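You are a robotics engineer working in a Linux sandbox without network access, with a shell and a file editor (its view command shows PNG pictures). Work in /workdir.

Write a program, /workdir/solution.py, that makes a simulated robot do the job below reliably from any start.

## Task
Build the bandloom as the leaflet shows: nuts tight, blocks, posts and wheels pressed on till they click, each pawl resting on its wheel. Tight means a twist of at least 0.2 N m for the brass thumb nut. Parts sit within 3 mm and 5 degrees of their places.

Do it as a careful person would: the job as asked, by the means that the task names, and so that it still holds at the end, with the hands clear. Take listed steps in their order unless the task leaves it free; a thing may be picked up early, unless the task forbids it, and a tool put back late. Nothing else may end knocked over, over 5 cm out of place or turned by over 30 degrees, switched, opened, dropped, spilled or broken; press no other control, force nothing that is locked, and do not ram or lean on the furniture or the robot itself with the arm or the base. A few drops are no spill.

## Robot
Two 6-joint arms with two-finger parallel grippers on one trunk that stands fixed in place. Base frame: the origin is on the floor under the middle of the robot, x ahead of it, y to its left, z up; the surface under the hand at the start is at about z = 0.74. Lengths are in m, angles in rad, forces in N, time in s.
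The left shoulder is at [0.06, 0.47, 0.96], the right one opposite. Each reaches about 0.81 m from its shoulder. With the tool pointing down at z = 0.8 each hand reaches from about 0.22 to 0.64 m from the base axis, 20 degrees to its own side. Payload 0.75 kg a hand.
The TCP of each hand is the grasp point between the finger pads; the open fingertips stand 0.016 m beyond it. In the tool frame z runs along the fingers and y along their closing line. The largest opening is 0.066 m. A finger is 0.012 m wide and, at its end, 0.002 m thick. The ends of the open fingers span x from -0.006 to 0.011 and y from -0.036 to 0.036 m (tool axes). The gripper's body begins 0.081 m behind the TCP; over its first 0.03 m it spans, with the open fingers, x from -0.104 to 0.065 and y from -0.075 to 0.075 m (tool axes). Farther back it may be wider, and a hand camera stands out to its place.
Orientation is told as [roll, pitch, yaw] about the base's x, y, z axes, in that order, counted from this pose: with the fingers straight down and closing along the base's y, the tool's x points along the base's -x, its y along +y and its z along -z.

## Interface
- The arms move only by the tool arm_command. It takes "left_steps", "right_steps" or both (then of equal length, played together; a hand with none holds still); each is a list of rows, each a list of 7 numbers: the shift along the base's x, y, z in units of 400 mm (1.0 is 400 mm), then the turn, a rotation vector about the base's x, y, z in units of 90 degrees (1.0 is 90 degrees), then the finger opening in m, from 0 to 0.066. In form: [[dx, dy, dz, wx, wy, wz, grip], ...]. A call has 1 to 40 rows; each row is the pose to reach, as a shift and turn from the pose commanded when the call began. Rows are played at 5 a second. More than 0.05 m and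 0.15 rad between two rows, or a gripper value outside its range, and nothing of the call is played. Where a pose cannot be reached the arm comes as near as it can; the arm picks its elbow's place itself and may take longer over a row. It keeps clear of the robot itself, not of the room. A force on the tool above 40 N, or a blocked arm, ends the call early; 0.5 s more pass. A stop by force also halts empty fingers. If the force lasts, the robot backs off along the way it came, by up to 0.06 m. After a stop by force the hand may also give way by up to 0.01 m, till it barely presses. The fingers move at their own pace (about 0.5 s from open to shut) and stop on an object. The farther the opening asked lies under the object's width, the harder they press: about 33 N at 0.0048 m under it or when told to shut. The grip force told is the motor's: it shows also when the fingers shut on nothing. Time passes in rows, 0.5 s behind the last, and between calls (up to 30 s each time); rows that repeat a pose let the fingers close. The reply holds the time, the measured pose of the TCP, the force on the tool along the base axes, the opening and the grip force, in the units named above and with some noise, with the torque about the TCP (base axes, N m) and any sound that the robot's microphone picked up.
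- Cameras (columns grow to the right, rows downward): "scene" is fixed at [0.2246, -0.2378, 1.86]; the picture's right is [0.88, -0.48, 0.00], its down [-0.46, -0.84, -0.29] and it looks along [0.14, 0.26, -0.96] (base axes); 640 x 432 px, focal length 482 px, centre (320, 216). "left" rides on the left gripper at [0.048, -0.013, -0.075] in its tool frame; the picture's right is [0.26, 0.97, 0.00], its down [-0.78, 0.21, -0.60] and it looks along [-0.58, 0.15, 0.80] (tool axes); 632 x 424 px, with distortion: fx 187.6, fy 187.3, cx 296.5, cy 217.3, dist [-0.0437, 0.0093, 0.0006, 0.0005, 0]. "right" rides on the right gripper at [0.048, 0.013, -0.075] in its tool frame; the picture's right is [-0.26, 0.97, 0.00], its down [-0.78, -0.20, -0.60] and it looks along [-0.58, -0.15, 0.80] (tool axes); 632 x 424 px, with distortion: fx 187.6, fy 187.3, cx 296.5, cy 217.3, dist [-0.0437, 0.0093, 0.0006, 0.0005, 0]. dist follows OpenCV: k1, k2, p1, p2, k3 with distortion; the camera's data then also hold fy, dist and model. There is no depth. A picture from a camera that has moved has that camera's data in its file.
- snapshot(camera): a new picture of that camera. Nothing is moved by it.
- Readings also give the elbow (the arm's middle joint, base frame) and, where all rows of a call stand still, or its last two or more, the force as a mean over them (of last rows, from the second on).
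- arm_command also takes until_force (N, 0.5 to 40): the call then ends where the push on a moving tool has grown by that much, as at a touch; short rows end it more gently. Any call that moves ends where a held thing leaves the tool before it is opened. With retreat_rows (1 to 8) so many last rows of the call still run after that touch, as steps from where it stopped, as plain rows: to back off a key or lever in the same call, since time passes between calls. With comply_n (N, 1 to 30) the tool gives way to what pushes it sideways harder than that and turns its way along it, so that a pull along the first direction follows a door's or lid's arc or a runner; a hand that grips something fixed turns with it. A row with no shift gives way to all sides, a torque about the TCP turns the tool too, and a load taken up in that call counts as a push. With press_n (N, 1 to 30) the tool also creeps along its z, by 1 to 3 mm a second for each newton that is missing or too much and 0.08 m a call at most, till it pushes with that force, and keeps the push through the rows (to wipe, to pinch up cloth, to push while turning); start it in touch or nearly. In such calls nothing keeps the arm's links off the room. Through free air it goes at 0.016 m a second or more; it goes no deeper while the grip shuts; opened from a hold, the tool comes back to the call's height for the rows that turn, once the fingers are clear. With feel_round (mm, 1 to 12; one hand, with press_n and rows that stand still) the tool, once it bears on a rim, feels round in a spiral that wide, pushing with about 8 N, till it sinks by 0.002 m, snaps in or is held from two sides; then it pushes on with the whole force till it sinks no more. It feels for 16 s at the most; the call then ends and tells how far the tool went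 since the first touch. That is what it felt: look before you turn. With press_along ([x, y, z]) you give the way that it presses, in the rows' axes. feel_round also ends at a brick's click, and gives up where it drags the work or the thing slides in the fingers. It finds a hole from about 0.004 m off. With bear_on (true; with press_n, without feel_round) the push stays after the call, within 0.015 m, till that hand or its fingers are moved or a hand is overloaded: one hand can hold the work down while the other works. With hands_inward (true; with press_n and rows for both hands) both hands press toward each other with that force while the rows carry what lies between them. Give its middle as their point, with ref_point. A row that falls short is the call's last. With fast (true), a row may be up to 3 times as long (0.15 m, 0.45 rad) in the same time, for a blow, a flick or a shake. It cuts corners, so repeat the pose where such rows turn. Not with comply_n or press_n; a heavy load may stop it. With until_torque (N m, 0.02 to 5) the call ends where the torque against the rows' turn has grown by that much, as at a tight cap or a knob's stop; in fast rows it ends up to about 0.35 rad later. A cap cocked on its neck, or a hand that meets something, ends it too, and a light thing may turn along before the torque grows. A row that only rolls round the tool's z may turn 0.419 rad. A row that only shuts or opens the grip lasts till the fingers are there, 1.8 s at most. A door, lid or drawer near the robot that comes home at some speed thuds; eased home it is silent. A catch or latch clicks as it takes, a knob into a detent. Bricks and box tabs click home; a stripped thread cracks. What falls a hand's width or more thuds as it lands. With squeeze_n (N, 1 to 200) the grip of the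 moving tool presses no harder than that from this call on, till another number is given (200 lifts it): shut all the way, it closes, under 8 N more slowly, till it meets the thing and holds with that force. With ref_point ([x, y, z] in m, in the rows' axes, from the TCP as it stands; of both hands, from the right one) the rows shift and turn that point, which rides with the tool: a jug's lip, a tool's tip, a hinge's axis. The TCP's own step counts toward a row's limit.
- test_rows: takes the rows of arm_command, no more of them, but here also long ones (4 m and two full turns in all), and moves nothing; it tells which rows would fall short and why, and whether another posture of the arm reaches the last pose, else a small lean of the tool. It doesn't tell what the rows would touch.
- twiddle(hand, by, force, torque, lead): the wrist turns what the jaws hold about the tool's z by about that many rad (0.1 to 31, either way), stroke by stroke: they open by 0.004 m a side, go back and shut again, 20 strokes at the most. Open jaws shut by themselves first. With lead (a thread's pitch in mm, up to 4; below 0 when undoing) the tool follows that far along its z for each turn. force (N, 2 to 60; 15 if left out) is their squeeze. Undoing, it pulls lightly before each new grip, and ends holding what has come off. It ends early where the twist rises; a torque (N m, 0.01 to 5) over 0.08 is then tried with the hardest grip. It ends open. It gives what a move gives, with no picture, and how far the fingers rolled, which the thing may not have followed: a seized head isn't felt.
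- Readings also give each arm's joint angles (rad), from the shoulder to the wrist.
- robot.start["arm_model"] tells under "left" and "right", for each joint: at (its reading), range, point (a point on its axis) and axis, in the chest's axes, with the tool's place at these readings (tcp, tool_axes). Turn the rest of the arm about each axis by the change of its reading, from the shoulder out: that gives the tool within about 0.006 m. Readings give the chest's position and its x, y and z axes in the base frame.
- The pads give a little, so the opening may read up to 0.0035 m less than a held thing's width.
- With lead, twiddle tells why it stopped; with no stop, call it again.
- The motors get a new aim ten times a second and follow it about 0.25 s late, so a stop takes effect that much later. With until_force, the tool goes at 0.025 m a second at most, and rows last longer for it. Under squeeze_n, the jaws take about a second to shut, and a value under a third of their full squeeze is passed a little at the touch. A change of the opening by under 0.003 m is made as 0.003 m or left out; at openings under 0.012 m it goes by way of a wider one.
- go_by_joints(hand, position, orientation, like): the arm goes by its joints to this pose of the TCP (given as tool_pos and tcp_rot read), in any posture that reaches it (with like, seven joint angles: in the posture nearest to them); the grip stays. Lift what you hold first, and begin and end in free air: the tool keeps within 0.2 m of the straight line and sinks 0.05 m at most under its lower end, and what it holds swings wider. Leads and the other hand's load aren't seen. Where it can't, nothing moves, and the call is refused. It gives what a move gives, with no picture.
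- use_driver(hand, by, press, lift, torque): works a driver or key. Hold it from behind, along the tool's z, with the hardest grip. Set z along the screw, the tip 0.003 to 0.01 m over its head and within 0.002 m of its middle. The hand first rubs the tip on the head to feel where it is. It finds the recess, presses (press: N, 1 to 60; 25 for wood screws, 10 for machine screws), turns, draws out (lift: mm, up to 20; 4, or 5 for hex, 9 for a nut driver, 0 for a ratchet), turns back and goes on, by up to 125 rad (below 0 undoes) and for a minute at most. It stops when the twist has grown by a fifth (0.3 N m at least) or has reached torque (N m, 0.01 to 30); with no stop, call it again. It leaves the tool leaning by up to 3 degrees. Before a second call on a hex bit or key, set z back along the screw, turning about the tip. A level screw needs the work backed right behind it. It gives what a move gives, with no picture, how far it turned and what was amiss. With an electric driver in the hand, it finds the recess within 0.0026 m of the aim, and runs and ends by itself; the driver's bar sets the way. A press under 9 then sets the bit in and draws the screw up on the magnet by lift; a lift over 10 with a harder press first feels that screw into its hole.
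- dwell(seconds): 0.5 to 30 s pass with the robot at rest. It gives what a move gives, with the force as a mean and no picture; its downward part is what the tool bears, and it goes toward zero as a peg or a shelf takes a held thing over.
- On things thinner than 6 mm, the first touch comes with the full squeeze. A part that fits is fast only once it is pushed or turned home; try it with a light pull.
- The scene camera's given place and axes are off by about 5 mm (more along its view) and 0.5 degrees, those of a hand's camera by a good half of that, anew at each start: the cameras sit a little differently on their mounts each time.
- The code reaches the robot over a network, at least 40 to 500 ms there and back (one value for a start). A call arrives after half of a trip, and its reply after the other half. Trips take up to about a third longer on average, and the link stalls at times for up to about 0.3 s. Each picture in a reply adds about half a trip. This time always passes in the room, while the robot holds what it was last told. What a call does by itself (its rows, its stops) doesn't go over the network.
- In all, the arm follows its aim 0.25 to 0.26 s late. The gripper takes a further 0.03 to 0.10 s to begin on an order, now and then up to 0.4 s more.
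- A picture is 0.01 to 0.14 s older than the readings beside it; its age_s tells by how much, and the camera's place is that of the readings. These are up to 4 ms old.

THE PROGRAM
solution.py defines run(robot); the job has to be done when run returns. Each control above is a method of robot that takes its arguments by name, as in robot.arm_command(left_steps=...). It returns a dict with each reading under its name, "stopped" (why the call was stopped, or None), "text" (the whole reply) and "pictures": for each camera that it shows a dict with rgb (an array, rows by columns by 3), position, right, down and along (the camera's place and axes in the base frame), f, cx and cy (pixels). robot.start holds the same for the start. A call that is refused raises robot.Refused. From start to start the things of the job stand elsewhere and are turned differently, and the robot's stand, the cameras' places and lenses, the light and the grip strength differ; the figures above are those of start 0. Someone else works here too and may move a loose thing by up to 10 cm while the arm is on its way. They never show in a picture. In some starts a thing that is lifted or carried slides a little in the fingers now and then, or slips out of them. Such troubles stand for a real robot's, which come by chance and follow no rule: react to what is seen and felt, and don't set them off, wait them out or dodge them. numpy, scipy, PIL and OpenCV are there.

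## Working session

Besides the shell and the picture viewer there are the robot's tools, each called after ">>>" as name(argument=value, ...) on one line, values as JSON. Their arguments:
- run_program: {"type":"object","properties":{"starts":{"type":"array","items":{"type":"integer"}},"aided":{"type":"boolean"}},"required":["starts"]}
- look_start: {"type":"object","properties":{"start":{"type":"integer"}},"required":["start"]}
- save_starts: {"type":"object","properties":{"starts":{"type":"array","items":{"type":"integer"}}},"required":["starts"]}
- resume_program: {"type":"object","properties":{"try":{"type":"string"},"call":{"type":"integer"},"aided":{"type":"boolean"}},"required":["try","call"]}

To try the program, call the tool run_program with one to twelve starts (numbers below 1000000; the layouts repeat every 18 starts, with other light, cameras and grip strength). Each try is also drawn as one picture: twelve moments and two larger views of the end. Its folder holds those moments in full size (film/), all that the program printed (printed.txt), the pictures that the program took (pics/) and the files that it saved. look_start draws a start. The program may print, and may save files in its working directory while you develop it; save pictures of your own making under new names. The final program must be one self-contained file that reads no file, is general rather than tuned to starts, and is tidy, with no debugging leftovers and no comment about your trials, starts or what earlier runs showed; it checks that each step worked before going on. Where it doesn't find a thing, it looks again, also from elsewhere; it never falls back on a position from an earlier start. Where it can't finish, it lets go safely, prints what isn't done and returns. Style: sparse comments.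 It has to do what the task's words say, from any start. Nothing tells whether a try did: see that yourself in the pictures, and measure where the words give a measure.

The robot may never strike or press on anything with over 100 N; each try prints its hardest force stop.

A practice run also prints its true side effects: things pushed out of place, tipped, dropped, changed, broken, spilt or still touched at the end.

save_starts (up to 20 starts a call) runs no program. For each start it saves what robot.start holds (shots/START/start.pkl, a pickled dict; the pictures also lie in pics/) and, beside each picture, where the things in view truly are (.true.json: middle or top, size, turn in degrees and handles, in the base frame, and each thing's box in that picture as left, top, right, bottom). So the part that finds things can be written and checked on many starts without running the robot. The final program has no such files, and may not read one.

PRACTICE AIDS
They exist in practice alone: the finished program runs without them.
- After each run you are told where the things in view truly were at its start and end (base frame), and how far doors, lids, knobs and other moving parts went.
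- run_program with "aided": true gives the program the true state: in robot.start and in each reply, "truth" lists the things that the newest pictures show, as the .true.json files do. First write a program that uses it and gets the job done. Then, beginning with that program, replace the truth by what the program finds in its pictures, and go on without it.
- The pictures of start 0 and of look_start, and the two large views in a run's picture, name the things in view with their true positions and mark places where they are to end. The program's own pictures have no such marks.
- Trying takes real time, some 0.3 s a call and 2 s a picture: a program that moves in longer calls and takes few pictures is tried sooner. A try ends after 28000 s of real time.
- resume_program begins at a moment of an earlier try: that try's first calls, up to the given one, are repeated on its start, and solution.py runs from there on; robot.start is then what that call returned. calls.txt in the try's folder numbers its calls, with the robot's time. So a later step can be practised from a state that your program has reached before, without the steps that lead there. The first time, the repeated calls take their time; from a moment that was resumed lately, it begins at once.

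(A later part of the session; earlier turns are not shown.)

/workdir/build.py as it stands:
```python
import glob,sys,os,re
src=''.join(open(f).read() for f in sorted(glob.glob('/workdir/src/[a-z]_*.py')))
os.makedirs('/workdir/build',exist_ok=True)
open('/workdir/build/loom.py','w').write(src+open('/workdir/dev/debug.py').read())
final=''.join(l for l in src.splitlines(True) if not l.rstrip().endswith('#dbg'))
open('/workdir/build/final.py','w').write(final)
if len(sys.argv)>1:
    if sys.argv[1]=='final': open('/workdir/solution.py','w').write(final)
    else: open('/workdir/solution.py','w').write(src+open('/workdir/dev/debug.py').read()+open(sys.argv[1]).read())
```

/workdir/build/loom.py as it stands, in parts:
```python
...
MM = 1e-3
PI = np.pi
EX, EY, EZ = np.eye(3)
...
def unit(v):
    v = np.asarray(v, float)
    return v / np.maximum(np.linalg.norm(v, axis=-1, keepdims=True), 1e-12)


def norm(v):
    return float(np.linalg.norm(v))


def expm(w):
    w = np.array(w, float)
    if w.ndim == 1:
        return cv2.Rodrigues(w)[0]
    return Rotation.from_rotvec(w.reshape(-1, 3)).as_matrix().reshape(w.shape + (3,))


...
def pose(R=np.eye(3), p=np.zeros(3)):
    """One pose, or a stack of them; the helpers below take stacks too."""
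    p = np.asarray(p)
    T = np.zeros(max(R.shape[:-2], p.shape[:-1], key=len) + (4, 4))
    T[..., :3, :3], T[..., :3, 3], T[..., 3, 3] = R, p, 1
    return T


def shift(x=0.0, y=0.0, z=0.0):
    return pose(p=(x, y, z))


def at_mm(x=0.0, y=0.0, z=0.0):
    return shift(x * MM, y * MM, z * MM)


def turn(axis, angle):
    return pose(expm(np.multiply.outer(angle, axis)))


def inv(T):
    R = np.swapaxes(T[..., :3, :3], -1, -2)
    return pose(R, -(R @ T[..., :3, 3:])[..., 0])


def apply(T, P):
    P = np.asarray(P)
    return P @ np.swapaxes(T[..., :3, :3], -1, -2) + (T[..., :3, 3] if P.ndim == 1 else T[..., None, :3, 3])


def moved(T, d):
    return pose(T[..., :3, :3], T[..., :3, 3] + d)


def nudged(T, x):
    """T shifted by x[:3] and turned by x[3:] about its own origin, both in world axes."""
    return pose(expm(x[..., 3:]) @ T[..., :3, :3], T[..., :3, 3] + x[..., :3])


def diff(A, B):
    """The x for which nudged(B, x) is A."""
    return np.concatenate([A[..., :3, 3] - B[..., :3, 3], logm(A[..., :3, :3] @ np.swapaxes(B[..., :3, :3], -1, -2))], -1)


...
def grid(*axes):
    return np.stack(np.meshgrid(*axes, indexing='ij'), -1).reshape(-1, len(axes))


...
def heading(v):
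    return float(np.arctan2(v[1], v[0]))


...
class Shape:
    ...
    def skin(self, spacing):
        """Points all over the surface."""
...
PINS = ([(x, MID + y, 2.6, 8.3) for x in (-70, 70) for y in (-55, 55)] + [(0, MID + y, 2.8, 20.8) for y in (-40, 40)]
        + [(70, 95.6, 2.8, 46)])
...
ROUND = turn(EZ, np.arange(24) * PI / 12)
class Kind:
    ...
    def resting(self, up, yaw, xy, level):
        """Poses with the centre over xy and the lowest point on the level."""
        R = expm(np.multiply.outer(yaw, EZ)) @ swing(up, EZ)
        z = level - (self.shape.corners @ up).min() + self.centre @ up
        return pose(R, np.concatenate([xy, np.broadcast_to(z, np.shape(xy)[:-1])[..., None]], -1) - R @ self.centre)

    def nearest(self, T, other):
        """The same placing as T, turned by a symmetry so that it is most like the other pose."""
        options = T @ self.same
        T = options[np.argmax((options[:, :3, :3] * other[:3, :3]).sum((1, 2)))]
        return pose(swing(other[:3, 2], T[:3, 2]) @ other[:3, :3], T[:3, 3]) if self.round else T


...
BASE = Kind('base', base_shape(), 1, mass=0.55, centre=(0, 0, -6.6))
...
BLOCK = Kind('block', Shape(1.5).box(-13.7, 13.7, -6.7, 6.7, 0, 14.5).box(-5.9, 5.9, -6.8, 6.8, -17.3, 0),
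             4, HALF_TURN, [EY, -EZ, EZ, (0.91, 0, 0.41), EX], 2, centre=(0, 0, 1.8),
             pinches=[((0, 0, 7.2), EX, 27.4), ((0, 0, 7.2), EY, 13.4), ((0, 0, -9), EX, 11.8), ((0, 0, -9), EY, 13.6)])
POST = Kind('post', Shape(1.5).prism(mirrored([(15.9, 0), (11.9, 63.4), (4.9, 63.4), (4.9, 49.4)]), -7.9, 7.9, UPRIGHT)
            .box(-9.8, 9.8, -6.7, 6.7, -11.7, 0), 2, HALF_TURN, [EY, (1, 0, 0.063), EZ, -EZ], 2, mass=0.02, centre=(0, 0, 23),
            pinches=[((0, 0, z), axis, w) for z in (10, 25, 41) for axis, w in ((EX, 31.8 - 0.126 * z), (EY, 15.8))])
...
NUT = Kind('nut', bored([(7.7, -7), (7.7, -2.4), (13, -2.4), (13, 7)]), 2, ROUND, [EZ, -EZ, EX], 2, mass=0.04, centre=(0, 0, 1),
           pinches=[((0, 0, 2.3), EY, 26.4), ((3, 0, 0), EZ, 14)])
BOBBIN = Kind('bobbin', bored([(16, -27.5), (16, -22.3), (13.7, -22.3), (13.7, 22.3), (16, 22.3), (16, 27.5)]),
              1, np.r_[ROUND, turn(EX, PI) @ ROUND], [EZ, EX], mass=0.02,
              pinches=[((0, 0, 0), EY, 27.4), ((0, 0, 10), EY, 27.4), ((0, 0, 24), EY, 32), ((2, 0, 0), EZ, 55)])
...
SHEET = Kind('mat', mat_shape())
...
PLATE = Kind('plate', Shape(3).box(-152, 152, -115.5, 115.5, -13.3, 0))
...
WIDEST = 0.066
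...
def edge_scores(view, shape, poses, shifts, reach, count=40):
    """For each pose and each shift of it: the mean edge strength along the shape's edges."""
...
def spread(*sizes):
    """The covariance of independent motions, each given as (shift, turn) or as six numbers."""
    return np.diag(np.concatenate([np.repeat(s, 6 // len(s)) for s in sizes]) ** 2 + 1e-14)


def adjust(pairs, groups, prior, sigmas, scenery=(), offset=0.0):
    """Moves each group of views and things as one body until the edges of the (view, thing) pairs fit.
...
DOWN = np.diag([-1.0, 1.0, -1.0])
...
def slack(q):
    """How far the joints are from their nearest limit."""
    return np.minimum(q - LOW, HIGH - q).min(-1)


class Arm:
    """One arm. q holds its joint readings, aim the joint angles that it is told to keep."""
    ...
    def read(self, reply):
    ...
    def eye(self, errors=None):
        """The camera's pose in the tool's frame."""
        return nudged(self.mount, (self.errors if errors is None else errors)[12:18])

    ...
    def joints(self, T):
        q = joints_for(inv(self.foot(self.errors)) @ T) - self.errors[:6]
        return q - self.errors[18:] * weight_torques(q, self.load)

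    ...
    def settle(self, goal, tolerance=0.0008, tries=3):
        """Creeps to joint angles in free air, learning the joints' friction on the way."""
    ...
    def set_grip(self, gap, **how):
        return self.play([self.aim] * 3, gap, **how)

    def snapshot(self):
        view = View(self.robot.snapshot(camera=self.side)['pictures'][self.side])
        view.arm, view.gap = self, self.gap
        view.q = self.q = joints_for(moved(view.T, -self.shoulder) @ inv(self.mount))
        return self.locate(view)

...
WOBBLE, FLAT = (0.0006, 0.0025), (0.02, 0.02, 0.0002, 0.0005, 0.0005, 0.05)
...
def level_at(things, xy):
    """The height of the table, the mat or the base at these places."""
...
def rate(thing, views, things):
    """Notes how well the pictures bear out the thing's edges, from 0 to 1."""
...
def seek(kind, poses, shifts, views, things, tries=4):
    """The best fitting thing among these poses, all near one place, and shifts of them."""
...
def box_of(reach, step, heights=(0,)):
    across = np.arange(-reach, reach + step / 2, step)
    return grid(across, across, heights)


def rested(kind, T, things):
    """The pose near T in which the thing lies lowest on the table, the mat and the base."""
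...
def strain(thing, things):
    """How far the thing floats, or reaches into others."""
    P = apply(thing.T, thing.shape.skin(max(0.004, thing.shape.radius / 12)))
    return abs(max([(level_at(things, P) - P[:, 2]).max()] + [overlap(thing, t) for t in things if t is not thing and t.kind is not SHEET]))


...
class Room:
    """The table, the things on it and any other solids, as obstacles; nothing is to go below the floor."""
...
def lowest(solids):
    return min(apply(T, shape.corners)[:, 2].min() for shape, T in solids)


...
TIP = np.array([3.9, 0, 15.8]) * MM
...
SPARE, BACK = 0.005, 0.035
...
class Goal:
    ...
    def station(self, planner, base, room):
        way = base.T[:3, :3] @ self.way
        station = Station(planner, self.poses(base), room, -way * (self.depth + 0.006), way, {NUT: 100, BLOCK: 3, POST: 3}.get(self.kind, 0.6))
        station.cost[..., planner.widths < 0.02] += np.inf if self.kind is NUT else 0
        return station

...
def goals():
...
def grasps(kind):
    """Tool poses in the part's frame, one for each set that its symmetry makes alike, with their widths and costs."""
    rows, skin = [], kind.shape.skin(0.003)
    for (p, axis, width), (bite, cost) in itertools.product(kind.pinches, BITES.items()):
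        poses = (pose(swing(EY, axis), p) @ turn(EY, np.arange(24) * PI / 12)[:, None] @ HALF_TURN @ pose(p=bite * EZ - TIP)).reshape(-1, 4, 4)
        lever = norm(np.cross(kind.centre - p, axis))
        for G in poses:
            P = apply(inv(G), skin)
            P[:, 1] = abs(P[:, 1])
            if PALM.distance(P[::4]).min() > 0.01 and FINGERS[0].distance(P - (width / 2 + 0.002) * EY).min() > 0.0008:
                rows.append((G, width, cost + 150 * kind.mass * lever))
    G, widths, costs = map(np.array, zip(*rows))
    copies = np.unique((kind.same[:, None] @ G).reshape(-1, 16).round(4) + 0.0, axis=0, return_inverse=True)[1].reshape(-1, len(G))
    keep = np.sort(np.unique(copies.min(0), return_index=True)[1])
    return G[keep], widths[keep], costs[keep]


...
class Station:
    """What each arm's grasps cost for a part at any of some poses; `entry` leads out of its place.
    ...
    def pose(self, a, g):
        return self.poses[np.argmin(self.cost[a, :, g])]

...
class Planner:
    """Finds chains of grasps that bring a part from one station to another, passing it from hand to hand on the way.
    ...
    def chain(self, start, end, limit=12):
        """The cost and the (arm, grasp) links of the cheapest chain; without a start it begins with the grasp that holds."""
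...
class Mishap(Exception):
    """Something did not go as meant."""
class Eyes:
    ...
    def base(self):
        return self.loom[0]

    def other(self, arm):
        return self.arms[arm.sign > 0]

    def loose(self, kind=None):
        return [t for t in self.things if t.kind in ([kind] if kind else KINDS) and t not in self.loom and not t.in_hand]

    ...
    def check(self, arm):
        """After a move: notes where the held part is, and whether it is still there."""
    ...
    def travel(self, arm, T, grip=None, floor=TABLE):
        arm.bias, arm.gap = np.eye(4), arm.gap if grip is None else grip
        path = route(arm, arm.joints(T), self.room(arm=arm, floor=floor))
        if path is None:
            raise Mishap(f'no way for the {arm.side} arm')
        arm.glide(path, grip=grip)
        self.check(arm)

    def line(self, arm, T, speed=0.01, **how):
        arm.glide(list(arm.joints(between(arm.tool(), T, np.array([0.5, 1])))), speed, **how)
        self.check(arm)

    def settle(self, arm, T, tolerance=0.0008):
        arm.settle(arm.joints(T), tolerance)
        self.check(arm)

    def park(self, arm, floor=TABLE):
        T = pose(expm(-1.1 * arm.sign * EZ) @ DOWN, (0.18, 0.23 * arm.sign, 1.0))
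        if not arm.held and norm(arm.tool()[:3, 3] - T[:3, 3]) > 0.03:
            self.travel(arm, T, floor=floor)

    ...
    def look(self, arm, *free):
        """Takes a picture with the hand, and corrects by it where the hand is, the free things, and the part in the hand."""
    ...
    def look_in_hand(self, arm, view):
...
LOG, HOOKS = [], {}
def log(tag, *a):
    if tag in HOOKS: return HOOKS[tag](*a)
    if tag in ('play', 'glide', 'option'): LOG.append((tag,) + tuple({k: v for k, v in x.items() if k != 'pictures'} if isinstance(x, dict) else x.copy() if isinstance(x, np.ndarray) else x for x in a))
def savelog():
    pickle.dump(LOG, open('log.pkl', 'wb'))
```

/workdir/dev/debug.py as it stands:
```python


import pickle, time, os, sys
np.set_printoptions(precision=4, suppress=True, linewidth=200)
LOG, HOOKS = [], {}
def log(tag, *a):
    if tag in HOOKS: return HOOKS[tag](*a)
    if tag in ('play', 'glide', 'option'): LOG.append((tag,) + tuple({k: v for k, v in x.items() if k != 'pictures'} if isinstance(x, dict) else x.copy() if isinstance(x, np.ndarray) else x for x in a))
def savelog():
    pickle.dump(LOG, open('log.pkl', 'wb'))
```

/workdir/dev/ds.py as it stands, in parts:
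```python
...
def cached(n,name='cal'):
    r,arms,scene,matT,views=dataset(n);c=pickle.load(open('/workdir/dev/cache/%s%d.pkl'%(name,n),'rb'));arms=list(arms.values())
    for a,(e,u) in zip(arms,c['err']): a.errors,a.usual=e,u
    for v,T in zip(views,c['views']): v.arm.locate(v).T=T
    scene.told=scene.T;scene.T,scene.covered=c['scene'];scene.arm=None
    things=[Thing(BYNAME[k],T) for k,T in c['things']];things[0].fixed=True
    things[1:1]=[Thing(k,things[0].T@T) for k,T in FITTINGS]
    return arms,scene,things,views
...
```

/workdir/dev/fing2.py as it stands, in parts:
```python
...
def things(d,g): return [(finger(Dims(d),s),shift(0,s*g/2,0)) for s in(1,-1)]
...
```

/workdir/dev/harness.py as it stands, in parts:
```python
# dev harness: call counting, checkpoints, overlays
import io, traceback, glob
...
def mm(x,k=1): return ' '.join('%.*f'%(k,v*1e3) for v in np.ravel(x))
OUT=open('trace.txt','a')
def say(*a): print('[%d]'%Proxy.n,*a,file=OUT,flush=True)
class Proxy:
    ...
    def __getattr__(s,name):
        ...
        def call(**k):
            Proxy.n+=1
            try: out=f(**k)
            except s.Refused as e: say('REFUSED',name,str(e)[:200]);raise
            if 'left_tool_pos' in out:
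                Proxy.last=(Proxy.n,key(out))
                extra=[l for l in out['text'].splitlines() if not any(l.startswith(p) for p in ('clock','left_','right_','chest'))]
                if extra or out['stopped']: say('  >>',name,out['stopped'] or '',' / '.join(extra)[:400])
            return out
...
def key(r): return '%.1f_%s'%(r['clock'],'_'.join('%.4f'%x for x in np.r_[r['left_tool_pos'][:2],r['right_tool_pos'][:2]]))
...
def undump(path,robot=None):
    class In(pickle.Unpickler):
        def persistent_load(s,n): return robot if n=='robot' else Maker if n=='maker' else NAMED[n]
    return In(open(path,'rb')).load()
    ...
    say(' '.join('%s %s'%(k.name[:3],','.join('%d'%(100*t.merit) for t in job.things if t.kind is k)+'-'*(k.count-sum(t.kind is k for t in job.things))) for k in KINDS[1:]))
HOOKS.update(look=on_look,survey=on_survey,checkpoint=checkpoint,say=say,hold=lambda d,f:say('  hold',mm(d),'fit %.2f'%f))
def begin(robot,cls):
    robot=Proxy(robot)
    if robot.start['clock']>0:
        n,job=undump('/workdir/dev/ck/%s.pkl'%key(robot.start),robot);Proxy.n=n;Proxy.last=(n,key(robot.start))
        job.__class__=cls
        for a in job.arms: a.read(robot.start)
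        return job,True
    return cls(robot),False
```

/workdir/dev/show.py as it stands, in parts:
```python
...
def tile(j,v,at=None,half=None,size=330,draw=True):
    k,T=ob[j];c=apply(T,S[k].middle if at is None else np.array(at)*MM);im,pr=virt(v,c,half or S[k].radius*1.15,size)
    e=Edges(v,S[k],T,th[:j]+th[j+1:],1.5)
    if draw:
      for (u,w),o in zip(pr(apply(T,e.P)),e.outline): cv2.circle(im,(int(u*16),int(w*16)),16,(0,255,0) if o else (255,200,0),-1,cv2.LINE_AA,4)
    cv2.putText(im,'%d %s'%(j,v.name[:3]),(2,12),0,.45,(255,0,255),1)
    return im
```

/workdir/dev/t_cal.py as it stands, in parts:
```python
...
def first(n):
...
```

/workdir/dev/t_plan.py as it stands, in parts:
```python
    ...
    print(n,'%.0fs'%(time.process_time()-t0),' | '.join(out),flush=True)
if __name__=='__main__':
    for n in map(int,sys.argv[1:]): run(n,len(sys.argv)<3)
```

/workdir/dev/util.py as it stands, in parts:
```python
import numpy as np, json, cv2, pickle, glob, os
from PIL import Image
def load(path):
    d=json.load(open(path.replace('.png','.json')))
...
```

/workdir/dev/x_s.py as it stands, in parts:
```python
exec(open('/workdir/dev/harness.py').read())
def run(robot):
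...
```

```bash
cd /workdir; python - <<'E'
s=open('src/h_plan.py').read()
s=s.replace('''    rows, skin = [], kind.shape.skin(0.003)
''','''    rows, skin, tip = [], kind.shape.skin(0.003), TIP * (0.2 if kind is NUT else 1, 1, 1)
''').replace("pose(p=bite * EZ - TIP)","pose(p=bite * EZ - tip)")
open('src/h_plan.py','w').write(s)
s=open('dev/harness.py').read()
s=s.replace("('clock','left_','right_','chest')","('clock','left_','right_','chest','left joints allow','right joints allow')")
open('dev/harness.py','w').write(s)
E
cat > src/j_hands.py <<'E'


# ---------------------------------------------------------------- taking, passing and putting down

class Hands(Eyes):
    def reach(self, arm, thing, G):
        """From just behind it, goes to the pose G in the thing's frame."""
        self.line(arm, thing.T @ G @ shift(z=-0.012))
        self.line(arm, thing.T @ G, 0.005)
        self.settle(arm, thing.T @ G, 0.001)

    def close(self, arm, thing, G, width):
        miss = diff(inv(thing.T @ G) @ arm.tool(), np.eye(4))
        arm.set_grip(0)
        log('say', '  close', arm.side, thing.kind.name, 'miss', mm(miss), 'gap', mm([arm.gap, width]), arm.squeeze)  #dbg
        if abs(arm.gap - width) > 0.003:
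            self.back_off(arm, width)
            raise Mishap(f'the fingers missed the {thing.kind.name}')
        arm.held, arm.hold, arm.width = thing, inv(G @ nudged(np.eye(4), miss * (1, 0, 1, 0, 1, 0))), arm.gap
        arm.load, thing.in_hand = thing.kind.mass, True

    def back_off(self, arm, width):
        arm.set_grip(width + 2 * SPARE)
        self.line(arm, arm.tool() @ shift(z=-BACK))

    def let_go(self, arm):
        arm.held.in_hand = self.other(arm).held is arm.held
        arm.held, arm.load = None, 0.0
        self.back_off(arm, arm.width)

    def pick(self, arm, thing, G, width):
        self.park(self.other(arm))
        self.travel(arm, thing.T @ G @ shift(z=-BACK), width + 2 * SPARE)
        before = thing.T
        view = self.look(arm, thing)
        rate(thing, [view], self.scenery())
        log('say', '  seen', mm(diff(thing.T, before)), 'fit %.2f' % thing.fit)  #dbg
        self.reach(arm, thing, G)
        self.close(arm, thing, G, width)
        self.line(arm, moved(arm.tool(), 0.03 * EZ), 0.006)
        self.look(arm)

    def hand_over(self, giver, T, G, width):
        """Holds the part out at T for the other hand, which takes it at G in the part's frame."""
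        taker, thing = self.other(giver), giver.held
        self.travel(giver, T @ inv(giver.hold))
        self.look_in_hand(giver, giver.snapshot())
        self.travel(taker, thing.T @ G @ shift(z=-BACK), width + 2 * SPARE)
        self.look_across(taker, thing)
        self.reach(taker, thing, G)
        self.close(taker, thing, G, width)
        self.let_go(giver)
        self.check(taker)
        self.park(giver)
        self.look_in_hand(taker, taker.snapshot())

    def look_across(self, arm, thing):
        """Corrects where the hand is by the part that the other hand holds."""
        view, scenery = arm.snapshot(), self.scenery()
        before = view.T
        adjust([(view, thing)], [[view], [thing]], spread((0.0015, 0.006), (0.0003, 0.015)), (5, 4, 3, 2.5, 2, 1.5, 1.2, 1), scenery)
        arm.bias = view.T @ inv(before) @ arm.bias
        log('look', self, view, [], diff(view.T, before))  #dbg
        log('say', '  across fit %.2f' % rate(thing, [view], scenery))  #dbg

    def fetch(self, things, destination):
        """Brings one of the things into a hand that can take it to a station. Returns the arm and the part's pose there."""
        kind = things[0].kind
        for _ in range(6):
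            planner = Planner(self.arms, kind, self.room())
            end, cost, links = destination(planner), 12, []
            holder = next((arm for arm in self.arms if arm.held), None)
            for thing in [None] if holder else things:
                start = thing and Station(planner, thing.T @ kind.same, self.room(thing), 0.03 * EZ)
                option = planner.chain(start, end, cost)
                if option[1]:
                    (cost, links), chosen = option, (thing, start)
            log('say', 'plan', kind.name, '%.1f' % cost, ['LR'[a] + '%.0f' % (planner.widths[g] / MM) for a, g in links])  #dbg
            if not links:
                raise Mishap(f'no way to move the {kind.name}')
            (a, g), (thing, start) = links[0], chosen
            if not holder:
                self.pick(self.arms[a], thing, inv(thing.T) @ start.pose(a, g) @ planner.grasps[g], planner.widths[g])
            elif len(links) > 1:
                self.hand_over(holder, *planner.meetings[a, g, links[1][1]], planner.widths[links[1][1]])
            else:
                return holder, end.pose(a, g)
            log('checkpoint', self, 'holding ' + kind.name)  #dbg
        raise Mishap(f'the {kind.name} does not come to lie right in the hand')

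    def put_aside(self, thing, taken=()):
        """Lays the thing on a free spot nearby; `taken` are solids to keep away from as well."""
        kind, room = thing.kind, Room([t for t in self.things if t is not thing], taken)
        spots = grid(np.arange(self.things[0].T[0, 3] - 0.15, 0.62, 0.015), np.arange(-0.55, 0.75, 0.015))
        free = np.array([(np.linalg.norm(room.middles[:, :2] - p, axis=1) - room.radii).min() for p in spots]) - kind.shape.radius
        levels = level_at(self.things, spots[:, None] + ROUND[::3, :2, 0] * (kind.shape.radius + 0.015))
        reach = np.min([np.linalg.norm(spots - arm.shoulder[:2], axis=1) for arm in self.arms], 0)
        cost = np.linalg.norm(spots - thing.centre[:2], axis=1) + 10 * (0.04 - free).clip(0) + 3 * (reach - 0.5).clip(0) + 9 * (np.ptp(levels, axis=1) > 0.002)
        i, yaws = np.argmin(cost), np.arange(1 if kind.round else 12) * PI / 6
        poses = np.concatenate([kind.resting(up, yaws, np.tile(spots[i], (len(yaws), 1)), levels[i, 0]) for up in kind.ups[:1]])
        poses = (poses[:, None] @ kind.same).reshape(-1, 4, 4)
        arm, T = self.fetch([thing], lambda planner: Station(planner, poses, self.room(thing), 0.02 * EZ))
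        self.travel(arm, moved(T, 0.025 * EZ) @ inv(arm.hold))
        self.look(arm)
        self.line(arm, T @ inv(arm.hold), 0.005, push=-3 * EZ)
        self.let_go(arm)
        thing.T = rested(kind, thing.T, self.things)
        self.look(arm, thing)
E
cat > src/k_build.py <<'E'


# ---------------------------------------------------------------- building

def dragged(T, pin, way, steps=6):
    """The base's poses while one of its pins is dragged straight along each of the ways."""
    T, path = np.broadcast_to(T, (len(way), 4, 4)), []
    for _ in range(steps):
        r = T[:, :3, :3] @ pin * (1, 1, 0)
        spin = np.cross(r, way / steps) / (0.1 ** 2 + (r * r).sum(1, keepdims=True))
        T = nudged(T, np.c_[way / steps - np.cross(spin, r), spin])
        path.append(T)
    return np.array(path)


class Builder(Hands):
    def __init__(self, robot):
        super().__init__(robot)
        self.steps = goals()

    def stretch(self, T):
        """How awkward the places on a base at these poses are for the arms."""
        places = [goal for step in self.steps for goal in step if goal.kind in (NUT, BLOCK, POST, BOBBIN)]
        P = apply(T, [goal.T[:3, 3] for goal in places])[..., :2]
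        far = np.min([np.linalg.norm(P - arm.shoulder[:2], axis=-1) for arm in self.arms], 0)
        return ((far - [0.56 if goal.kind is NUT else 0.585 for goal in places]).clip(0) ** 2) @ [20000 if goal.kind is NUT else 600 for goal in places]

    def beside(self, T, things, margin):
        """For each pose of the base, which of the things are nearer to its outline than the margin."""
        return np.array([(abs(apply(inv(T), apply(t.T, t.shape.skin(0.01))))[..., :2] - PLATE.shape.hi[:2]).max(-1).min(-1) < margin for t in things])

    def site_base(self):
        """Drags the base by a pin to where the arms reach its places, and clears the ground there first."""
        mat = self.things[0]
        for _ in range(12):
            small = [t for t in self.loose() if t.shape.radius < 0.06]
            fixed = [t for t in self.things[1:] if t not in small + self.loom]
            ways, best = grid(*[np.arange(-0.12, 0.121, 0.01)] * 2, [0]), (np.inf,)
            for x, y, _, h in PINS[:6]:
                pin = np.array([x, y, h]) * MM
                path = dragged(self.base.T, pin, ways)
                corners = apply(inv(mat.T) @ path[-1], PLATE.shape.corners)
                overhang = np.maximum(mat.shape.lo - corners, corners - mat.shape.hi)[..., :2].max((1, 2)).clip(0)
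                near = self.beside(path[-1], small, 0.02) | self.beside(path[2], small, 0.005)
                cost = (self.stretch(path[-1]) + 0.7 * near.sum(0) + (overhang / 0.01) ** 2 + 4 * np.linalg.norm(ways, axis=1) + ways.any(1) * (0.7 + 0.5 * (h < 20))
                        + 9 * (self.beside(path[-1], fixed, 0.012) | self.beside(path[2], fixed, 0.004)).sum(0)
                        + 99 * ways.any(1) * (norm((apply(self.base.T, pin) - self.arms[0].shoulder)[:2]) > 0.66))
                i = np.argmin(cost)
                if cost[i] < best[0]:
                    best = cost[i], pin, ways[i], path[:, i], [t for t, close in zip(small, near[:, i]) if close]
            _, pin, way, path, blocking = best
            log('say', 'site', best[0], mm(pin, 0), mm(way, 0), 'stretch', self.stretch(self.base.T), self.stretch(path[-1]), [t.kind.name for t in blocking])  #dbg
            if blocking:
                self.put_aside(blocking[0], [(PLATE.shape, T @ at_mm(y=y)) for T in path[[2, -1]] for y in (0, -30)])
            elif way.any():
                self.drag(pin, way)
            else:
                return
            log('checkpoint', self, 'site')  #dbg

    def drag(self, pin, way):
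        arm, start = self.arms[0], apply(self.base.T, pin - 0.007 * EZ * (pin[2] > 0.02) - 0.006 * EZ * (pin[2] < 0.02))
        self.park(self.other(arm))
        out = unit((start - arm.shoulder) * (1, 1, 0))
        options = [pose(expm(np.cross(out, EZ) * tilt) @ expm(EZ * heading(out)) @ DOWN, start) @ pose(p=-TIP) for tilt in (0, 0.2, 0.4, 0.6)]
        T = next(T for T in options if slack(arm.joints(moved(T, np.array([0 * way, way, 0.03 * EZ])))).min() > 0.1)
        G = inv(self.base.T) @ T
        self.travel(arm, T @ shift(z=-BACK), 0.02)
        self.look(arm)
        self.reach(arm, self.base, G)
        arm.set_grip(0)
        before = arm.tool()
        if arm.gap > 0.003:
            self.line(arm, moved(before, way), 0.005, push=unit(way) * 6)
            way = (arm.tool() - before)[:3, 3] * (1, 1, 0)
            self.base.T = dragged(self.base.T, pin, way[None], 30)[-1, 0]
        self.back_off(arm, 0.01)
        self.line(arm, moved(arm.tool(), 0.04 * EZ), grip=WIDEST)
        view, before = arm.snapshot(), self.base.T
        centre = pose(p=apply(self.base.T, pin))
        poses = centre @ turn(EZ, np.arange(-0.2, 0.2, 0.01)) @ inv(centre) @ self.base.T
        self.base.T = poses[np.argmax(edge_scores(view, BASE.shape, poses, box_of(0.004, 0.002), 2, 200).max(1))]
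        adjust([(view, self.base)], [self.loom], spread(FLAT), (6, 5, 4, 3, 2, 1.5), self.scenery())
        self.look(arm)
        log('say', '  dragged', mm(way), 'against the model', mm(diff(self.base.T, before)))  #dbg

    def insert(self, arm, goal, P):
        """Puts the held part into its place; P is its pose there, in the base's frame."""
        def tool(out):
            return moved(self.base.T @ P, -way * out) @ inv(arm.hold)

        def off():
            return diff(inv(self.base.T) @ arm.held.T, P)

        way = self.base.T[:3, :3] @ goal.way
        self.park(self.other(arm))
        self.travel(arm, tool(goal.depth + 0.02))
        self.look(arm)
        for attempt in range(8):
            self.line(arm, tool(goal.depth + 0.004), 0.005)
            self.look(arm)
            self.settle(arm, tool(goal.depth + 0.002), 0.0006)
            log('say', '  hover', mm(off()))  #dbg
            self.line(arm, tool(goal.depth - 0.005), 0.002)
            log('say', '  tap', mm(off()), arm.force)  #dbg
            if -off()[:3] @ goal.way < goal.depth - 0.0025:
                break
        else:
            raise Mishap(f'the {goal.kind.name} does not go in')
        self.line(arm, tool(0), 0.003, push=way * 5)
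        log('say', '  down', mm(off()), arm.force)  #dbg
        self.look(arm)
        log('say', '  seen', mm(off()))  #dbg

    def place(self, goal):
        held = [arm.held for arm in self.arms if arm.held]
        arm, T = self.fetch(held or self.loose(goal.kind), lambda planner: goal.station(planner, self.base, self.room()))
        thing = arm.held
        self.insert(arm, goal, inv(self.base.T) @ T)
        log('checkpoint', self, 'inserted ' + goal.kind.name)  #dbg
        self.let_go(arm)
        thing.T, goal.thing = goal.kind.nearest(self.base.T @ goal.T, thing.T), thing
        self.look(arm, thing)
        self.loom.append(thing)
        log('say', '  placed', mm(diff(inv(self.base.T) @ thing.T, goal.kind.nearest(goal.T, inv(self.base.T) @ thing.T))))  #dbg
        log('checkpoint', self, 'placed ' + goal.kind.name)  #dbg
E
cat > dev/x_j.py <<'E'
exec(open('/workdir/dev/harness.py').read())
def run(robot):
    job,resumed=begin(robot,Builder)
    try:
        if not hasattr(job,'steps'): job.steps=goals()
        job.site_base()
        for goal in job.steps[0]: job.place(goal)
    except Exception: say(traceback.format_exc()[-900:])
    savelog()
E
python build.py dev/x_j.py; cat > dev/t_site.py <<'E'
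from lib import *
import loom
exec(open('/workdir/dev/harness.py').read().replace("open('trace.txt','a')","sys.stdout"),loom.__dict__)
n,job=loom.undump(sorted(glob.glob('ck/*.pkl'),key=os.path.getmtime)[-1]);job.__class__=Builder;job.steps=goals()
def stop(*a): raise SystemExit
job.travel=stop
job.site_base()
E
cd dev; time python t_site.py
```

```text
[0] site 7.037496822151099 0 -61 21 -80 30 0 stretch 95.58603243934024 3.7811554727804157 ['nut', 'wheel', 'block']
[0] plan nut 0.1 ['L26']
real	0m5.113s
user	0m5.928s
sys	0m0.415s
```

>>> resume_program(try="020_start0", call=61)

```text
start 0: the program crashed; ended at 201 s after 0 calls; force stops 0; side effects: none; picture: runs/021_start0/film.png
truly, at the start (base frame, m): band loom base middle [0.53, 0.092, 0.779], turned -90.0 degrees; eared loom side middle [0.431, 0.501, 0.793], turned 174.0 degrees; plain loom side middle [0.495, 0.367, 0.786], turned 180.0 degrees; notched brace middle [0.559, -0.226, 0.76], turned 0.0 degrees; round warp beam middle [0.558, -0.109, 0.771], turned -90.0 degrees; notched brace middle [0.593, -0.264, 0.76], turned -4.0 degrees; round warp beam middle [0.558, -0.171, 0.771], turned -90.0 degrees; orange pawl middle [0.357, -0.269, 0.755], turned 180.0 degrees; orange pawl middle [0.394, -0.363, 0.752], turned -107.0 degrees; white rigid heddle middle [0.555, 0.289, 0.794], turned -90.0 degrees; yellow weft bobbin middle [0.444, -0.389, 0.755], turned 178.0 degrees; brass thumb nut middle [0.359, 0.233, 0.756], turned 171.0 degrees; brass thumb nut middle [0.311, 0.344, 0.749], turned 175.0 degrees; black ratchet wheel middle [0.313, 0.107, 0.762], turned 105.0 degrees; black ratchet wheel middle [0.334, -0.192, 0.763], turned -144.0 degrees; bearing block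 middle [0.38, -0.073, 0.756], turned 170.0 degrees
truly, at the end (base frame, m): band loom base middle [0.53, 0.092, 0.779], turned -90.0 degrees; eared loom side middle [0.431, 0.501, 0.793], turned 174.0 degrees; plain loom side middle [0.495, 0.367, 0.786], turned 180.0 degrees; notched brace middle [0.559, -0.226, 0.76], turned 0.0 degrees; round warp beam middle [0.558, -0.109, 0.771], turned -90.0 degrees; notched brace middle [0.593, -0.264, 0.76], turned -4.0 degrees; round warp beam middle [0.558, -0.171, 0.771], turned -90.0 degrees; orange pawl middle [0.357, -0.269, 0.755], turned 180.0 degrees; orange pawl middle [0.394, -0.363, 0.752], turned -107.0 degrees; white rigid heddle middle [0.555, 0.289, 0.794], turned -90.0 degrees; yellow weft bobbin middle [0.444, -0.389, 0.755], turned 178.0 degrees; brass thumb nut middle [0.359, 0.233, 0.756], turned 171.0 degrees; brass thumb nut middle [0.311, 0.344, 0.749], turned 175.0 degrees; black ratchet wheel middle [0.313, 0.107, 0.762], turned 105.0 degrees; black ratchet wheel middle [0.334, -0.192, 0.763], turned -144.0 degrees; bearing block middle [0.38, -0.073, 0.756], turned 170.0 degrees
Traceback (most recent call last):
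  File "solution.py", line 1955, in run
    job,resumed=begin(robot,Builder)
                ~~~~~^^^^^^^^^^^^^^^
  File "<string>", line 63, in begin
  File "<string>", line 45, in undump
FileNotFoundError: [Errno 2] No such file or directory: '/workdir/dev/ck/200.8_0.1850_0.2335_0.1762_-0.2190.pkl'
```

```bash
cd /workdir; python - <<'E'
s=open('dev/harness.py').read()
s=s.replace('''n,job=undump('/workdir/dev/ck/%s.pkl'%key(robot.start),robot);''','''num=lambda k:np.array(k.split('_'),float)*(.01,1,1,1,1)
        f=min(sorted(glob.glob('/workdir/dev/ck/*.pkl'),key=os.path.getmtime)[::-1],key=lambda f:round(abs(num(os.path.basename(f)[:-4])-num(key(robot.start))).max(),3))
        assert abs(num(os.path.basename(f)[:-4])-num(key(robot.start))).max()<.01,(f,key(robot.start))
        n,job=undump(f,robot);''')
open('dev/harness.py','w').write(s)
s=open('src/k_build.py').read()
s=s.replace('''        view, before = arm.snapshot(), self.base.T
        centre = pose(p=apply(self.base.T, pin))
''','''        self.find_base(arm, pin)

    def find_base(self, arm, pin):
        view, before = arm.snapshot(), self.base.T
        centre = pose(p=apply(self.base.T, pin))
''').replace("'  dragged', mm(way), 'against","'  dragged', 'against")
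open('src/k_build.py','w').write(s)
E
cat > dev/dry.py <<'E'
# kinematic dry run of the job on cached layouts: no pictures, ideal arms
from ds import *
import loom,io
BUF=io.StringIO();loom.BUF=BUF
exec(open('/workdir/dev/harness.py').read().replace("open('trace.txt','a')","BUF"),loom.__dict__)
loom.HOOKS['checkpoint']=lambda *a:0
N=dict(calls=0,rows=0,looks=0)
def play(s,aims,grip=None,**how):
    s.grip=s.grip if grip is None else float(np.clip(grip,0,WIDEST));N['calls']+=1;N['rows']+=len(aims)
    s.gap=max(s.grip,getattr(s,'want',.0056)) if s.grip==0 else s.grip;s.aim=aims[-1];s.stopped=None;s.text='';return True
glide0=Arm.glide
def glide(s,path,*a,**k):
    glide0(s,path,*a,**k);s.q=path[-1]
    if slack(s.q)<-.02: loom.say('OUT OF RANGE',s.side,s.q)
    return True
Arm.play,Arm.glide=play,glide;Arm.snapshot=lambda s:None
def count(*a,**k): N['looks']+=1
loom.rate=lambda t,*a:1
close0=Builder.close
def close(s,arm,t,G,w): arm.want=w;close0(s,arm,t,G,w);arm.want=.0056
Builder.close=close
for name in ('look','look_in_hand','look_across','find_base'): setattr(Builder,name,count)
def make(n):
    arms,scene,things,views=cached(n,'found');job=Builder(arms[0].robot);job.arms=arms;job.things=things;job.loom=[t for t in things if t.kind is BASE]
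    for t in job.loose():
        if t.shape.radius<.06 and strain(t,[x for x in things if x.kind in (SHEET,BASE)])>.001 and lowest([t.solid])<level_at(things,t.centre): t.T=moved(t.T,EZ*(level_at(things,t.centre)-lowest([t.solid])).clip(0,.004))
    return job
if __name__=='__main__':
  for n in map(int,sys.argv[1:]):
    job=make(n);t0=time.process_time();BUF.truncate(0);BUF.seek(0);N.update(calls=0,rows=0,looks=0);fails=[]
    try: job.site_base()
    except Mishap as e: fails.append('site: %s'%e)
    for step in job.steps:
        for goal in step:
            try: job.place(goal)
            except (Mishap,IndexError) as e:
                fails.append(str(e));loom.say('FAIL',e)
                t=next((a.held for a in job.arms if a.held),None) or (job.loose(goal.kind)+[None])[0]
                for a in job.arms: a.held=None;a.gap=WIDEST;a.q=a.joints(pose(expm(-1.1*a.sign*EZ)@DOWN,(.18,.23*a.sign,1)))
                if t: fails[-1]+=' %s%s'%(t.centre.round(2),t.T[2,:3].round(1));t.in_hand=False;t.T=job.base.T@goal.T;job.loom.append(t)
    txt=BUF.getvalue();open('/tmp/dry%d.txt'%n,'w').write(txt)
    print(n,'%.0fs'%(time.process_time()-t0),*N.values(),'base',job.base.T[:2,3].round(3),'%.0f'%np.degrees(heading(job.base.T[:3,0])),'str %.1f'%job.stretch(job.base.T),'site',txt.count('site'),'closes',txt.count('close'),'oor',txt.count('OUT OF'),fails,flush=True)
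E
python build.py dev/x_j.py; cd dev; python dry.py 0; grep -E "plan|site|FAIL|OUT" /tmp/dry0.txt | cut -c5- | tr '\n' ';' | cut -c1-2500
```

```text
0 21s 108 1093 26 base [0.529 0.086] -91 str 97.6 site 1 closes 20 oor 0 ['site: the nut slipped out', 'the plain side slipped out [0.5  0.38 0.8 ][-0.  0.  1.]', 'the eared side slipped out [0.44 0.51 0.8 ][-0.  0.  1.]', 'the nut slipped out [0.36 0.23 0.82][ 0.2 -0.2  1. ]', 'the nut slipped out [0.31 0.34 0.78][0.3 0.  1. ]', 'the brace slipped out [ 0.59 -0.27  0.79][0. 0. 1.]', 'the brace slipped out [ 0.55 -0.23  0.79][0. 0. 1.]', 'the beam slipped out [ 0.56 -0.12  0.77][ 1.  -0.1 -0. ]', 'the beam slipped out [ 0.56 -0.18  0.83][ 1.  0. -0.]', 'the block slipped out [ 0.38 -0.08  0.78][-0.  1. -0.]', 'the block slipped out [ 0.44 -0.27  0.75][0. 1. 0.]', 'the block slipped out [ 0.33 -0.02  0.82][0. 1. 0.]', 'the block slipped out [ 0.31 -0.34  0.78][-0.4  0.9 -0. ]', 'the wheel slipped out [ 0.33 -0.2   0.76][-0.  0.  1.]', 'the wheel slipped out [0.31 0.1  0.82][0.2 0.1 1. ]', 'the pawl slipped out [ 0.36 -0.28  0.75][-0. -0. -1.]', 'the post slipped out [ 0.51 -0.32  0.79][-0.  1.  0.]', 'no way to move the post [ 0.67 -0.33  0.76][ 0.3  0.9 -0.1]', 'the bobbin slipped out [ 0.44 -0.4   0.79][ 1.  -0.1  0. ]', 'no way for the left arm [0.56 0.28 0.83][ 0. -0.  1.]']
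site 7.040322573667972 0 -61 21 -80 30 0 stretch 97.55110499038499 3.7787879311943926 ['nut', 'block', 'wheel'];plan nut 0.1 ['L26'];plan plain side 7.3 ['L13', 'R50', 'L13'];FAIL the plain side slipped out;plan eared side 0.0 ['L13'];FAIL the eared side slipped out;plan nut 7.4 ['L26'];FAIL the nut slipped out;plan nut 5.5 ['L26', 'R14', 'L26'];FAIL the nut slipped out;plan brace 6.5 ['R11', 'L22', 'R22', 'L11'];FAIL the brace slipped out;plan brace 6.6 ['R11', 'L22', 'R22', 'L11'];FAIL the brace slipped out;plan beam 2.4 ['R28', 'L28'];FAIL the beam slipped out;plan beam 0.1 ['R28'];FAIL the beam slipped out;plan block 3.6 ['R12', 'L13'];FAIL the block slipped out;plan block 8.6 ['R27', 'L14', 'R27'];FAIL the block slipped out;plan block 3.0 ['R27', 'L13'];FAIL the block slipped out;plan block 4.1 ['R12', 'L13'];FAIL the block slipped out;plan wheel 0.3 ['L31'];FAIL the wheel slipped out;plan wheel 0.3 ['L31'];FAIL the wheel slipped out;plan pawl 3.4 ['R17', 'L8'];FAIL the pawl slipped out;plan pawl 0.5 ['R8'];plan pawl 0.3 ['R8'];plan post 6.4 ['R27', 'L31'];FAIL the post slipped out;plan post 12.0 [];FAIL no way to move the post;plan bobbin 3.7 ['R32'];FAIL the bobbin slipped out;plan heddle 0.2 ['L7'];plan heddle 0.0 ['L7'];FAIL no way for the left arm;
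```

```bash
cd /workdir/dev; sed -i 's/arm.want=w;close0(s,arm,t,G,w);arm.want=.0056/arm.want=w;close0(s,arm,t,G,w)/; s/^Builder.close=close/Builder.close=close;drag0=Builder.drag\ndef drag(s,*a): s.arms[0].want=.0056;drag0(s,*a)\nBuilder.drag=drag/' dry.py; python dry.py 0; grep -E "plan|site|FAIL|OUT" /tmp/dry0.txt | cut -c5- | tr -d "'" | tr '\n' ';' | cut -c1-2500
```

```text
0 68s 430 4692 171 base [0.449 0.109] -97 str 3.8 site 12 closes 38 oor 0 ['no way for the right arm [ 0.37 -0.11  0.87][-0.5 -0.   0.9]', 'no way for the left arm [ 0.37 -0.11  0.87][-0.3 -0.3  0.9]', 'no way for the left arm [0.45 0.6  0.78][0. 0. 1.]', 'no way for the right arm [ 0.33 -0.2   0.79][-0.  0.  1.]', 'no way to move the post [ 0.67 -0.33  0.76][ 0.3  0.9 -0.1]', 'no way for the left arm [0.56 0.28 0.83][ 0. -0.  1.]']
site 7.040322573667972 0 -61 21 -80 30 0 stretch 97.55110499038499 3.7787879311943926 [nut, block, wheel];plan nut 0.1 [L26];plan nut 0.0 [L26];site 6.340322573667973 0 -61 21 -80 30 0 stretch 97.55110499038499 3.7787879311943926 [block, wheel];plan block 0.3 [R27];plan block 0.1 [R27];site 5.640322573667974 0 -61 21 -80 30 0 stretch 97.55110499038499 3.7787879311943926 [wheel];plan wheel 0.1 [L31];plan wheel 0.0 [L31];site 4.940322573667974 0 -61 21 -80 30 0 stretch 97.55110499038499 3.7787879311943926 [];site 4.590174875273627 0 -61 21 -0 -0 0 stretch 3.7882505179207255 3.7882505179207255 [];site 4.5899993332139735 0 -61 21 -0 -0 0 stretch 3.7875049057997234 3.7875049057997234 [];site 4.589825450142488 0 -61 21 -0 -0 0 stretch 3.786759356894308 3.786759356894308 [];site 4.58965322611563 0 19 21 -0 -0 0 stretch 3.7860138712124822 3.786013871212476 [];site 4.589465151973154 0 19 21 -0 -0 0 stretch 3.7855991989850533 3.7855991989850555 [];site 4.589277357803919 0 19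 21 -0 -0 0 stretch 3.785184548890065 3.7851845488900584 [];site 4.589089843648396 0 -61 21 -0 -0 0 stretch 3.7847699209342553 3.7847699209342553 [];site 4.588921317312752 0 19 21 -0 -0 0 stretch 3.7840246198130876 3.7840246198130814 [];plan plain side 0.2 [L13];plan plain side 0.1 [L13];plan eared side 0.0 [L13];plan eared side 0.0 [L13];plan nut 0.5 [L26];plan nut 0.3 [L26];plan nut 5.5 [L26, R14, L26];plan nut 5.3 [L26, R14, L26];plan nut 2.8 [R14, L26];FAIL no way for the right arm;plan brace 6.5 [R11, L22, R22, L11];plan brace 6.3 [R11, L22, R22, L11];plan brace 4.2 [L22, R22, L11];plan brace 2.1 [R22, L11];plan brace 0.0 [L11];plan brace 6.5 [R11, L22, R22, L11];plan brace 6.3 [R11, L22, R22, L11];plan brace 4.2 [L22, R22, L11];plan brace 2.1 [R22, L11];plan brace 0.0 [L11];FAIL no way for the left arm;plan beam 2.4 [R28, L28];plan beam 2.3 [R28, L28];plan beam 0.0 [L28];plan beam 0.1 [R28];plan beam 0.1 [R28];plan block 3.1 [R12, L13];plan block 2.6 [R12, L13];plan block 0.2 [L13];plan block 4.4 [R12, L13];plan block 3.8 [R12, L13];plan block 1.2 [L13];plan block 3.8 [R12, L13];plan block 2.5 [R12, L13];plan block 0.2 [L13];plan block 4.5 [R27, L13];plan block 3.2 [R27, L13];plan block 0.2 [L13];plan wheel 0.4 [L31];plan wheel 0.2 [L31];FAIL no way for the left arm;plan wheel 0.7 [R31];plan wheel 0.4 [R31];FAIL no way for the right arm;plan pawl 3.5 [R17, L8];plan pawl 2.9 [R17, L8];plan pawl 0.5 [L8];plan pawl 3.6 [R17, L8];plan pawl 3.1 [R17, L8];plan pawl 0.3 [L8];plan post 6.4 [R27, L3
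```

>>> resume_program(try="020_start0", call=61)

```text
start 0: the program ran to its end; ended at 587 s after 213 calls; force stops 0; side effects: none; picture: runs/022_start0/film.png
truly, at the start (base frame, m): band loom base middle [0.53, 0.092, 0.779], turned -90.0 degrees; eared loom side middle [0.431, 0.501, 0.793], turned 174.0 degrees; plain loom side middle [0.495, 0.367, 0.786], turned 180.0 degrees; notched brace middle [0.559, -0.226, 0.76], turned 0.0 degrees; round warp beam middle [0.558, -0.109, 0.771], turned -90.0 degrees; notched brace middle [0.593, -0.264, 0.76], turned -4.0 degrees; round warp beam middle [0.558, -0.171, 0.771], turned -90.0 degrees; orange pawl middle [0.357, -0.269, 0.755], turned 180.0 degrees; orange pawl middle [0.394, -0.363, 0.752], turned -107.0 degrees; white rigid heddle middle [0.555, 0.289, 0.794], turned -90.0 degrees; yellow weft bobbin middle [0.444, -0.389, 0.755], turned 178.0 degrees; brass thumb nut middle [0.359, 0.233, 0.756], turned 171.0 degrees; brass thumb nut middle [0.311, 0.344, 0.749], turned 175.0 degrees; black ratchet wheel middle [0.313, 0.107, 0.762], turned 105.0 degrees; black ratchet wheel middle [0.334, -0.192, 0.763], turned -144.0 degrees; bearing block middle [0.38, -0.073, 0.756], turned 170.0 degrees
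truly, at the end (base frame, m): band loom base middle [0.441, 0.113, 0.779], turned -95.0 degrees; eared loom side middle [0.348, 0.121, 0.814], turned -95.0 degrees; plain loom side middle [0.478, 0.11, 0.802], turned 85.0 degrees; notched brace middle [0.559, -0.226, 0.76], turned 0.0 degrees; round warp beam middle [0.558, -0.109, 0.771], turned -90.0 degrees; notched brace middle [0.593, -0.264, 0.76], turned -4.0 degrees; round warp beam middle [0.558, -0.171, 0.771], turned -90.0 degrees; orange pawl middle [0.357, -0.269, 0.755], turned 180.0 degrees; orange pawl middle [0.394, -0.363, 0.752], turned -107.0 degrees; white rigid heddle middle [0.555, 0.289, 0.794], turned -90.0 degrees; yellow weft bobbin middle [0.444, -0.389, 0.755], turned 178.0 degrees; brass thumb nut middle [0.371, 0.323, 0.756], turned 160.0 degrees; black ratchet wheel middle [0.444, 0.606, 0.754], turned 163.0 degrees; black ratchet wheel middle [0.382, -0.202, 0.763], turned -144.0 degrees; bearing block middle [0.38, -0.073, 0.756], turned 170.0 degrees; bearing block middle [0.361, -0.125, 0.756], turned 2.0 degrees
```

```bash
cd /workdir/runs/022_start0; grep -v -E "look (left|right)" trace.txt | cut -c1-130 | sed -n '1,200p' | awk '/site/{n++; if(n>5) skip=1} /plan plain/{skip=0} !skip'; ls look*.jpg | tr '\n' ' '
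```

```text
[61] site 7.037496822151099 0 -61 21 -80 30 0 stretch 95.58603243934024 3.7811554727804157 ['nut', 'wheel', 'block']
[61] plan nut 0.1 ['L26']
[63]   seen 0.0 0.0 0.0 0.0 0.0 0.0 fit 0.00
[69]   close left nut miss -1.0 0.6 0.5 -1.1 -3.6 2.4 gap 23.9 26.4 33.3
[71]   hold -0.0 0.0 0.0 -0.0 -0.0 0.0 fit 0.00
[71] == checkpoint 70 holding nut cpu 5
[71] plan nut 0.0 ['L24']
[73]   hold 0.0 0.0 -0.0 0.0 0.0 0.0 fit 0.00
[77] == checkpoint 76 site cpu 5
[77] site 6.3374968221511 0 -61 21 -80 30 0 stretch 95.58603243934024 3.7811554727804157 ['wheel', 'block']
[77] plan wheel 0.2 ['L31']
[79]   seen 0.0 0.0 0.0 0.0 0.0 0.0 fit 0.00
[85]   close left wheel miss 0.2 0.7 -1.4 -5.3 1.4 2.0 gap 30.0 30.8 33.4
[87]   hold 0.0 0.0 0.0 -0.0 -0.0 -0.0 fit 0.00
[87] == checkpoint 86 holding wheel cpu 8
[87] plan wheel 0.1 ['L30']
[89]   hold -0.0 0.0 0.0 0.0 -0.0 0.0 fit 0.00
[93] == checkpoint 92 site cpu 8
[93] site 5.637496822151101 0 -61 21 -80 30 0 stretch 95.58603243934024 3.7811554727804157 ['block']
[93] plan block 0.5 ['R27']
[96]   seen 1.5 -0.5 0.4 19.4 -33.3 -11.1 fit 0.74
[99]   close right block miss -0.1 -0.6 -0.0 -0.7 -1.7 -3.1 gap 27.0 27.4 33.4
[101]   hold 1.8 -0.8 0.3 -16.2 -0.1 -0.4 fit 0.76
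[101] == checkpoint 100 holding block cpu 11
[101] plan block 0.0 ['R27']
[103]   hold -0.0 -0.2 -0.2 1.1 9.6 14.8 fit 0.74
[227] plan plain side 0.2 ['L13']
[229]   seen 0.0 0.0 0.0 0.0 0.0 0.0 fit 0.00
[234]   close left plain side miss 0.5 0.4 -0.2 -1.8 -0.2 -0.2 gap 13.7 13.4 32.9
[236]   hold -0.0 -0.0 0.0 0.0 0.0 0.0 fit 0.00
[236] == checkpoint 235 holding plain side cpu 35
[236] plan plain side 0.1 ['L14']
[238]   hold 0.0 0.0 0.0 -0.0 0.0 -0.0 fit 0.00
[240]   hold 0.0 0.0 0.0 0.0 -0.0 0.0 fit 0.00
[243]   hover 0.0 0.1 21.1 -4.1 1.7 1.6
[244]   tap 0.7 1.0 20.5 3.5 -3.8 0.4 [-4.2  2.1  1.1]
[246]   hold 0.0 -0.0 0.0 -0.0 0.0 -0.0 fit 0.00
[249]   hover -1.2 -0.7 21.9 -1.3 6.1 -0.4
[250]   tap -1.4 -1.3 14.9 -3.3 3.9 0.9 [-4.9  5.3 -2.2]
[251]   down -1.3 -0.8 1.5 -3.8 1.5 -2.6 [ 0.5 -1.4 -1.3]
[252]   hold 0.0 0.0 0.0 -0.0 0.0 0.0 fit 0.00
[252]   seen -1.9 -2.0 1.2 -3.6 3.7 -1.9
[252] == checkpoint 251 inserted plain side cpu 35
[255]   placed 0.0 0.0 0.0 -0.0 0.0 -0.0
[255] == checkpoint 254 placed plain side cpu 35
[255] plan eared side 0.0 ['L13']
[257]   seen 0.0 0.0 0.0 0.0 0.0 0.0 fit 0.00
[260]   close left eared side miss 0.7 -0.2 -0.6 1.1 3.9 0.8 gap 13.7 13.4 33.0
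[262]   hold 0.0 0.0 0.0 0.0 -0.0 0.0 fit 0.00
[262] == checkpoint 261 holding eared side cpu 36
[262] plan eared side 0.0 ['L14']
[264]   hold 0.0 0.0 0.0 -0.0 0.0 -0.0 fit 0.00
[266]   hold 0.0 0.0 0.0 0.0 -0.0 0.0 fit 0.00
[268]   hover 0.1 -0.1 23.1 1.8 0.4 -0.1
[269]   tap -0.2 -0.3 15.7 -3.2 0.2 1.6 [ 0.1  0.7 -2.9]
[270]   down 0.5 -2.4 5.9 -2.6 0.6 3.5 [-8.1  8.2 11.7]
[271]   hold -0.0 0.0 0.0 -0.0 0.0 0.0 fit 0.00
[271]   seen -0.5 -1.9 6.0 -1.2 0.3 4.0
[271] == checkpoint 270 inserted eared side cpu 37
[274]   placed -0.0 0.0 0.0 0.0 0.0 0.0
[274] == checkpoint 273 placed eared side cpu 37
look0063.jpg look0071.jpg look0073.jpg look0077.jpg look0079.jpg look0087.jpg look0089.jpg look0093.jpg look0096.jpg look0101.jpg look0103.jpg look0107.jpg look0110.jpg look0120.jpg look0122.jpg look0134.jpg look0136.jpg look0148.jpg look0150.jpg look0159.jpg look0161.jpg look0171.jpg look0173.jpg look0185.jpg look0187.jpg look0199.jpg look0201.jpg look0213.jpg look0215.jpg look0227.jpg look0229.jpg look0236.jpg look0238.jpg look0240.jpg look0246.jpg look0252.jpg look0255.jpg look0257.jpg look0262.jpg look0264.jpg look0266.jpg look0271.jpg look0274.jpg 
```

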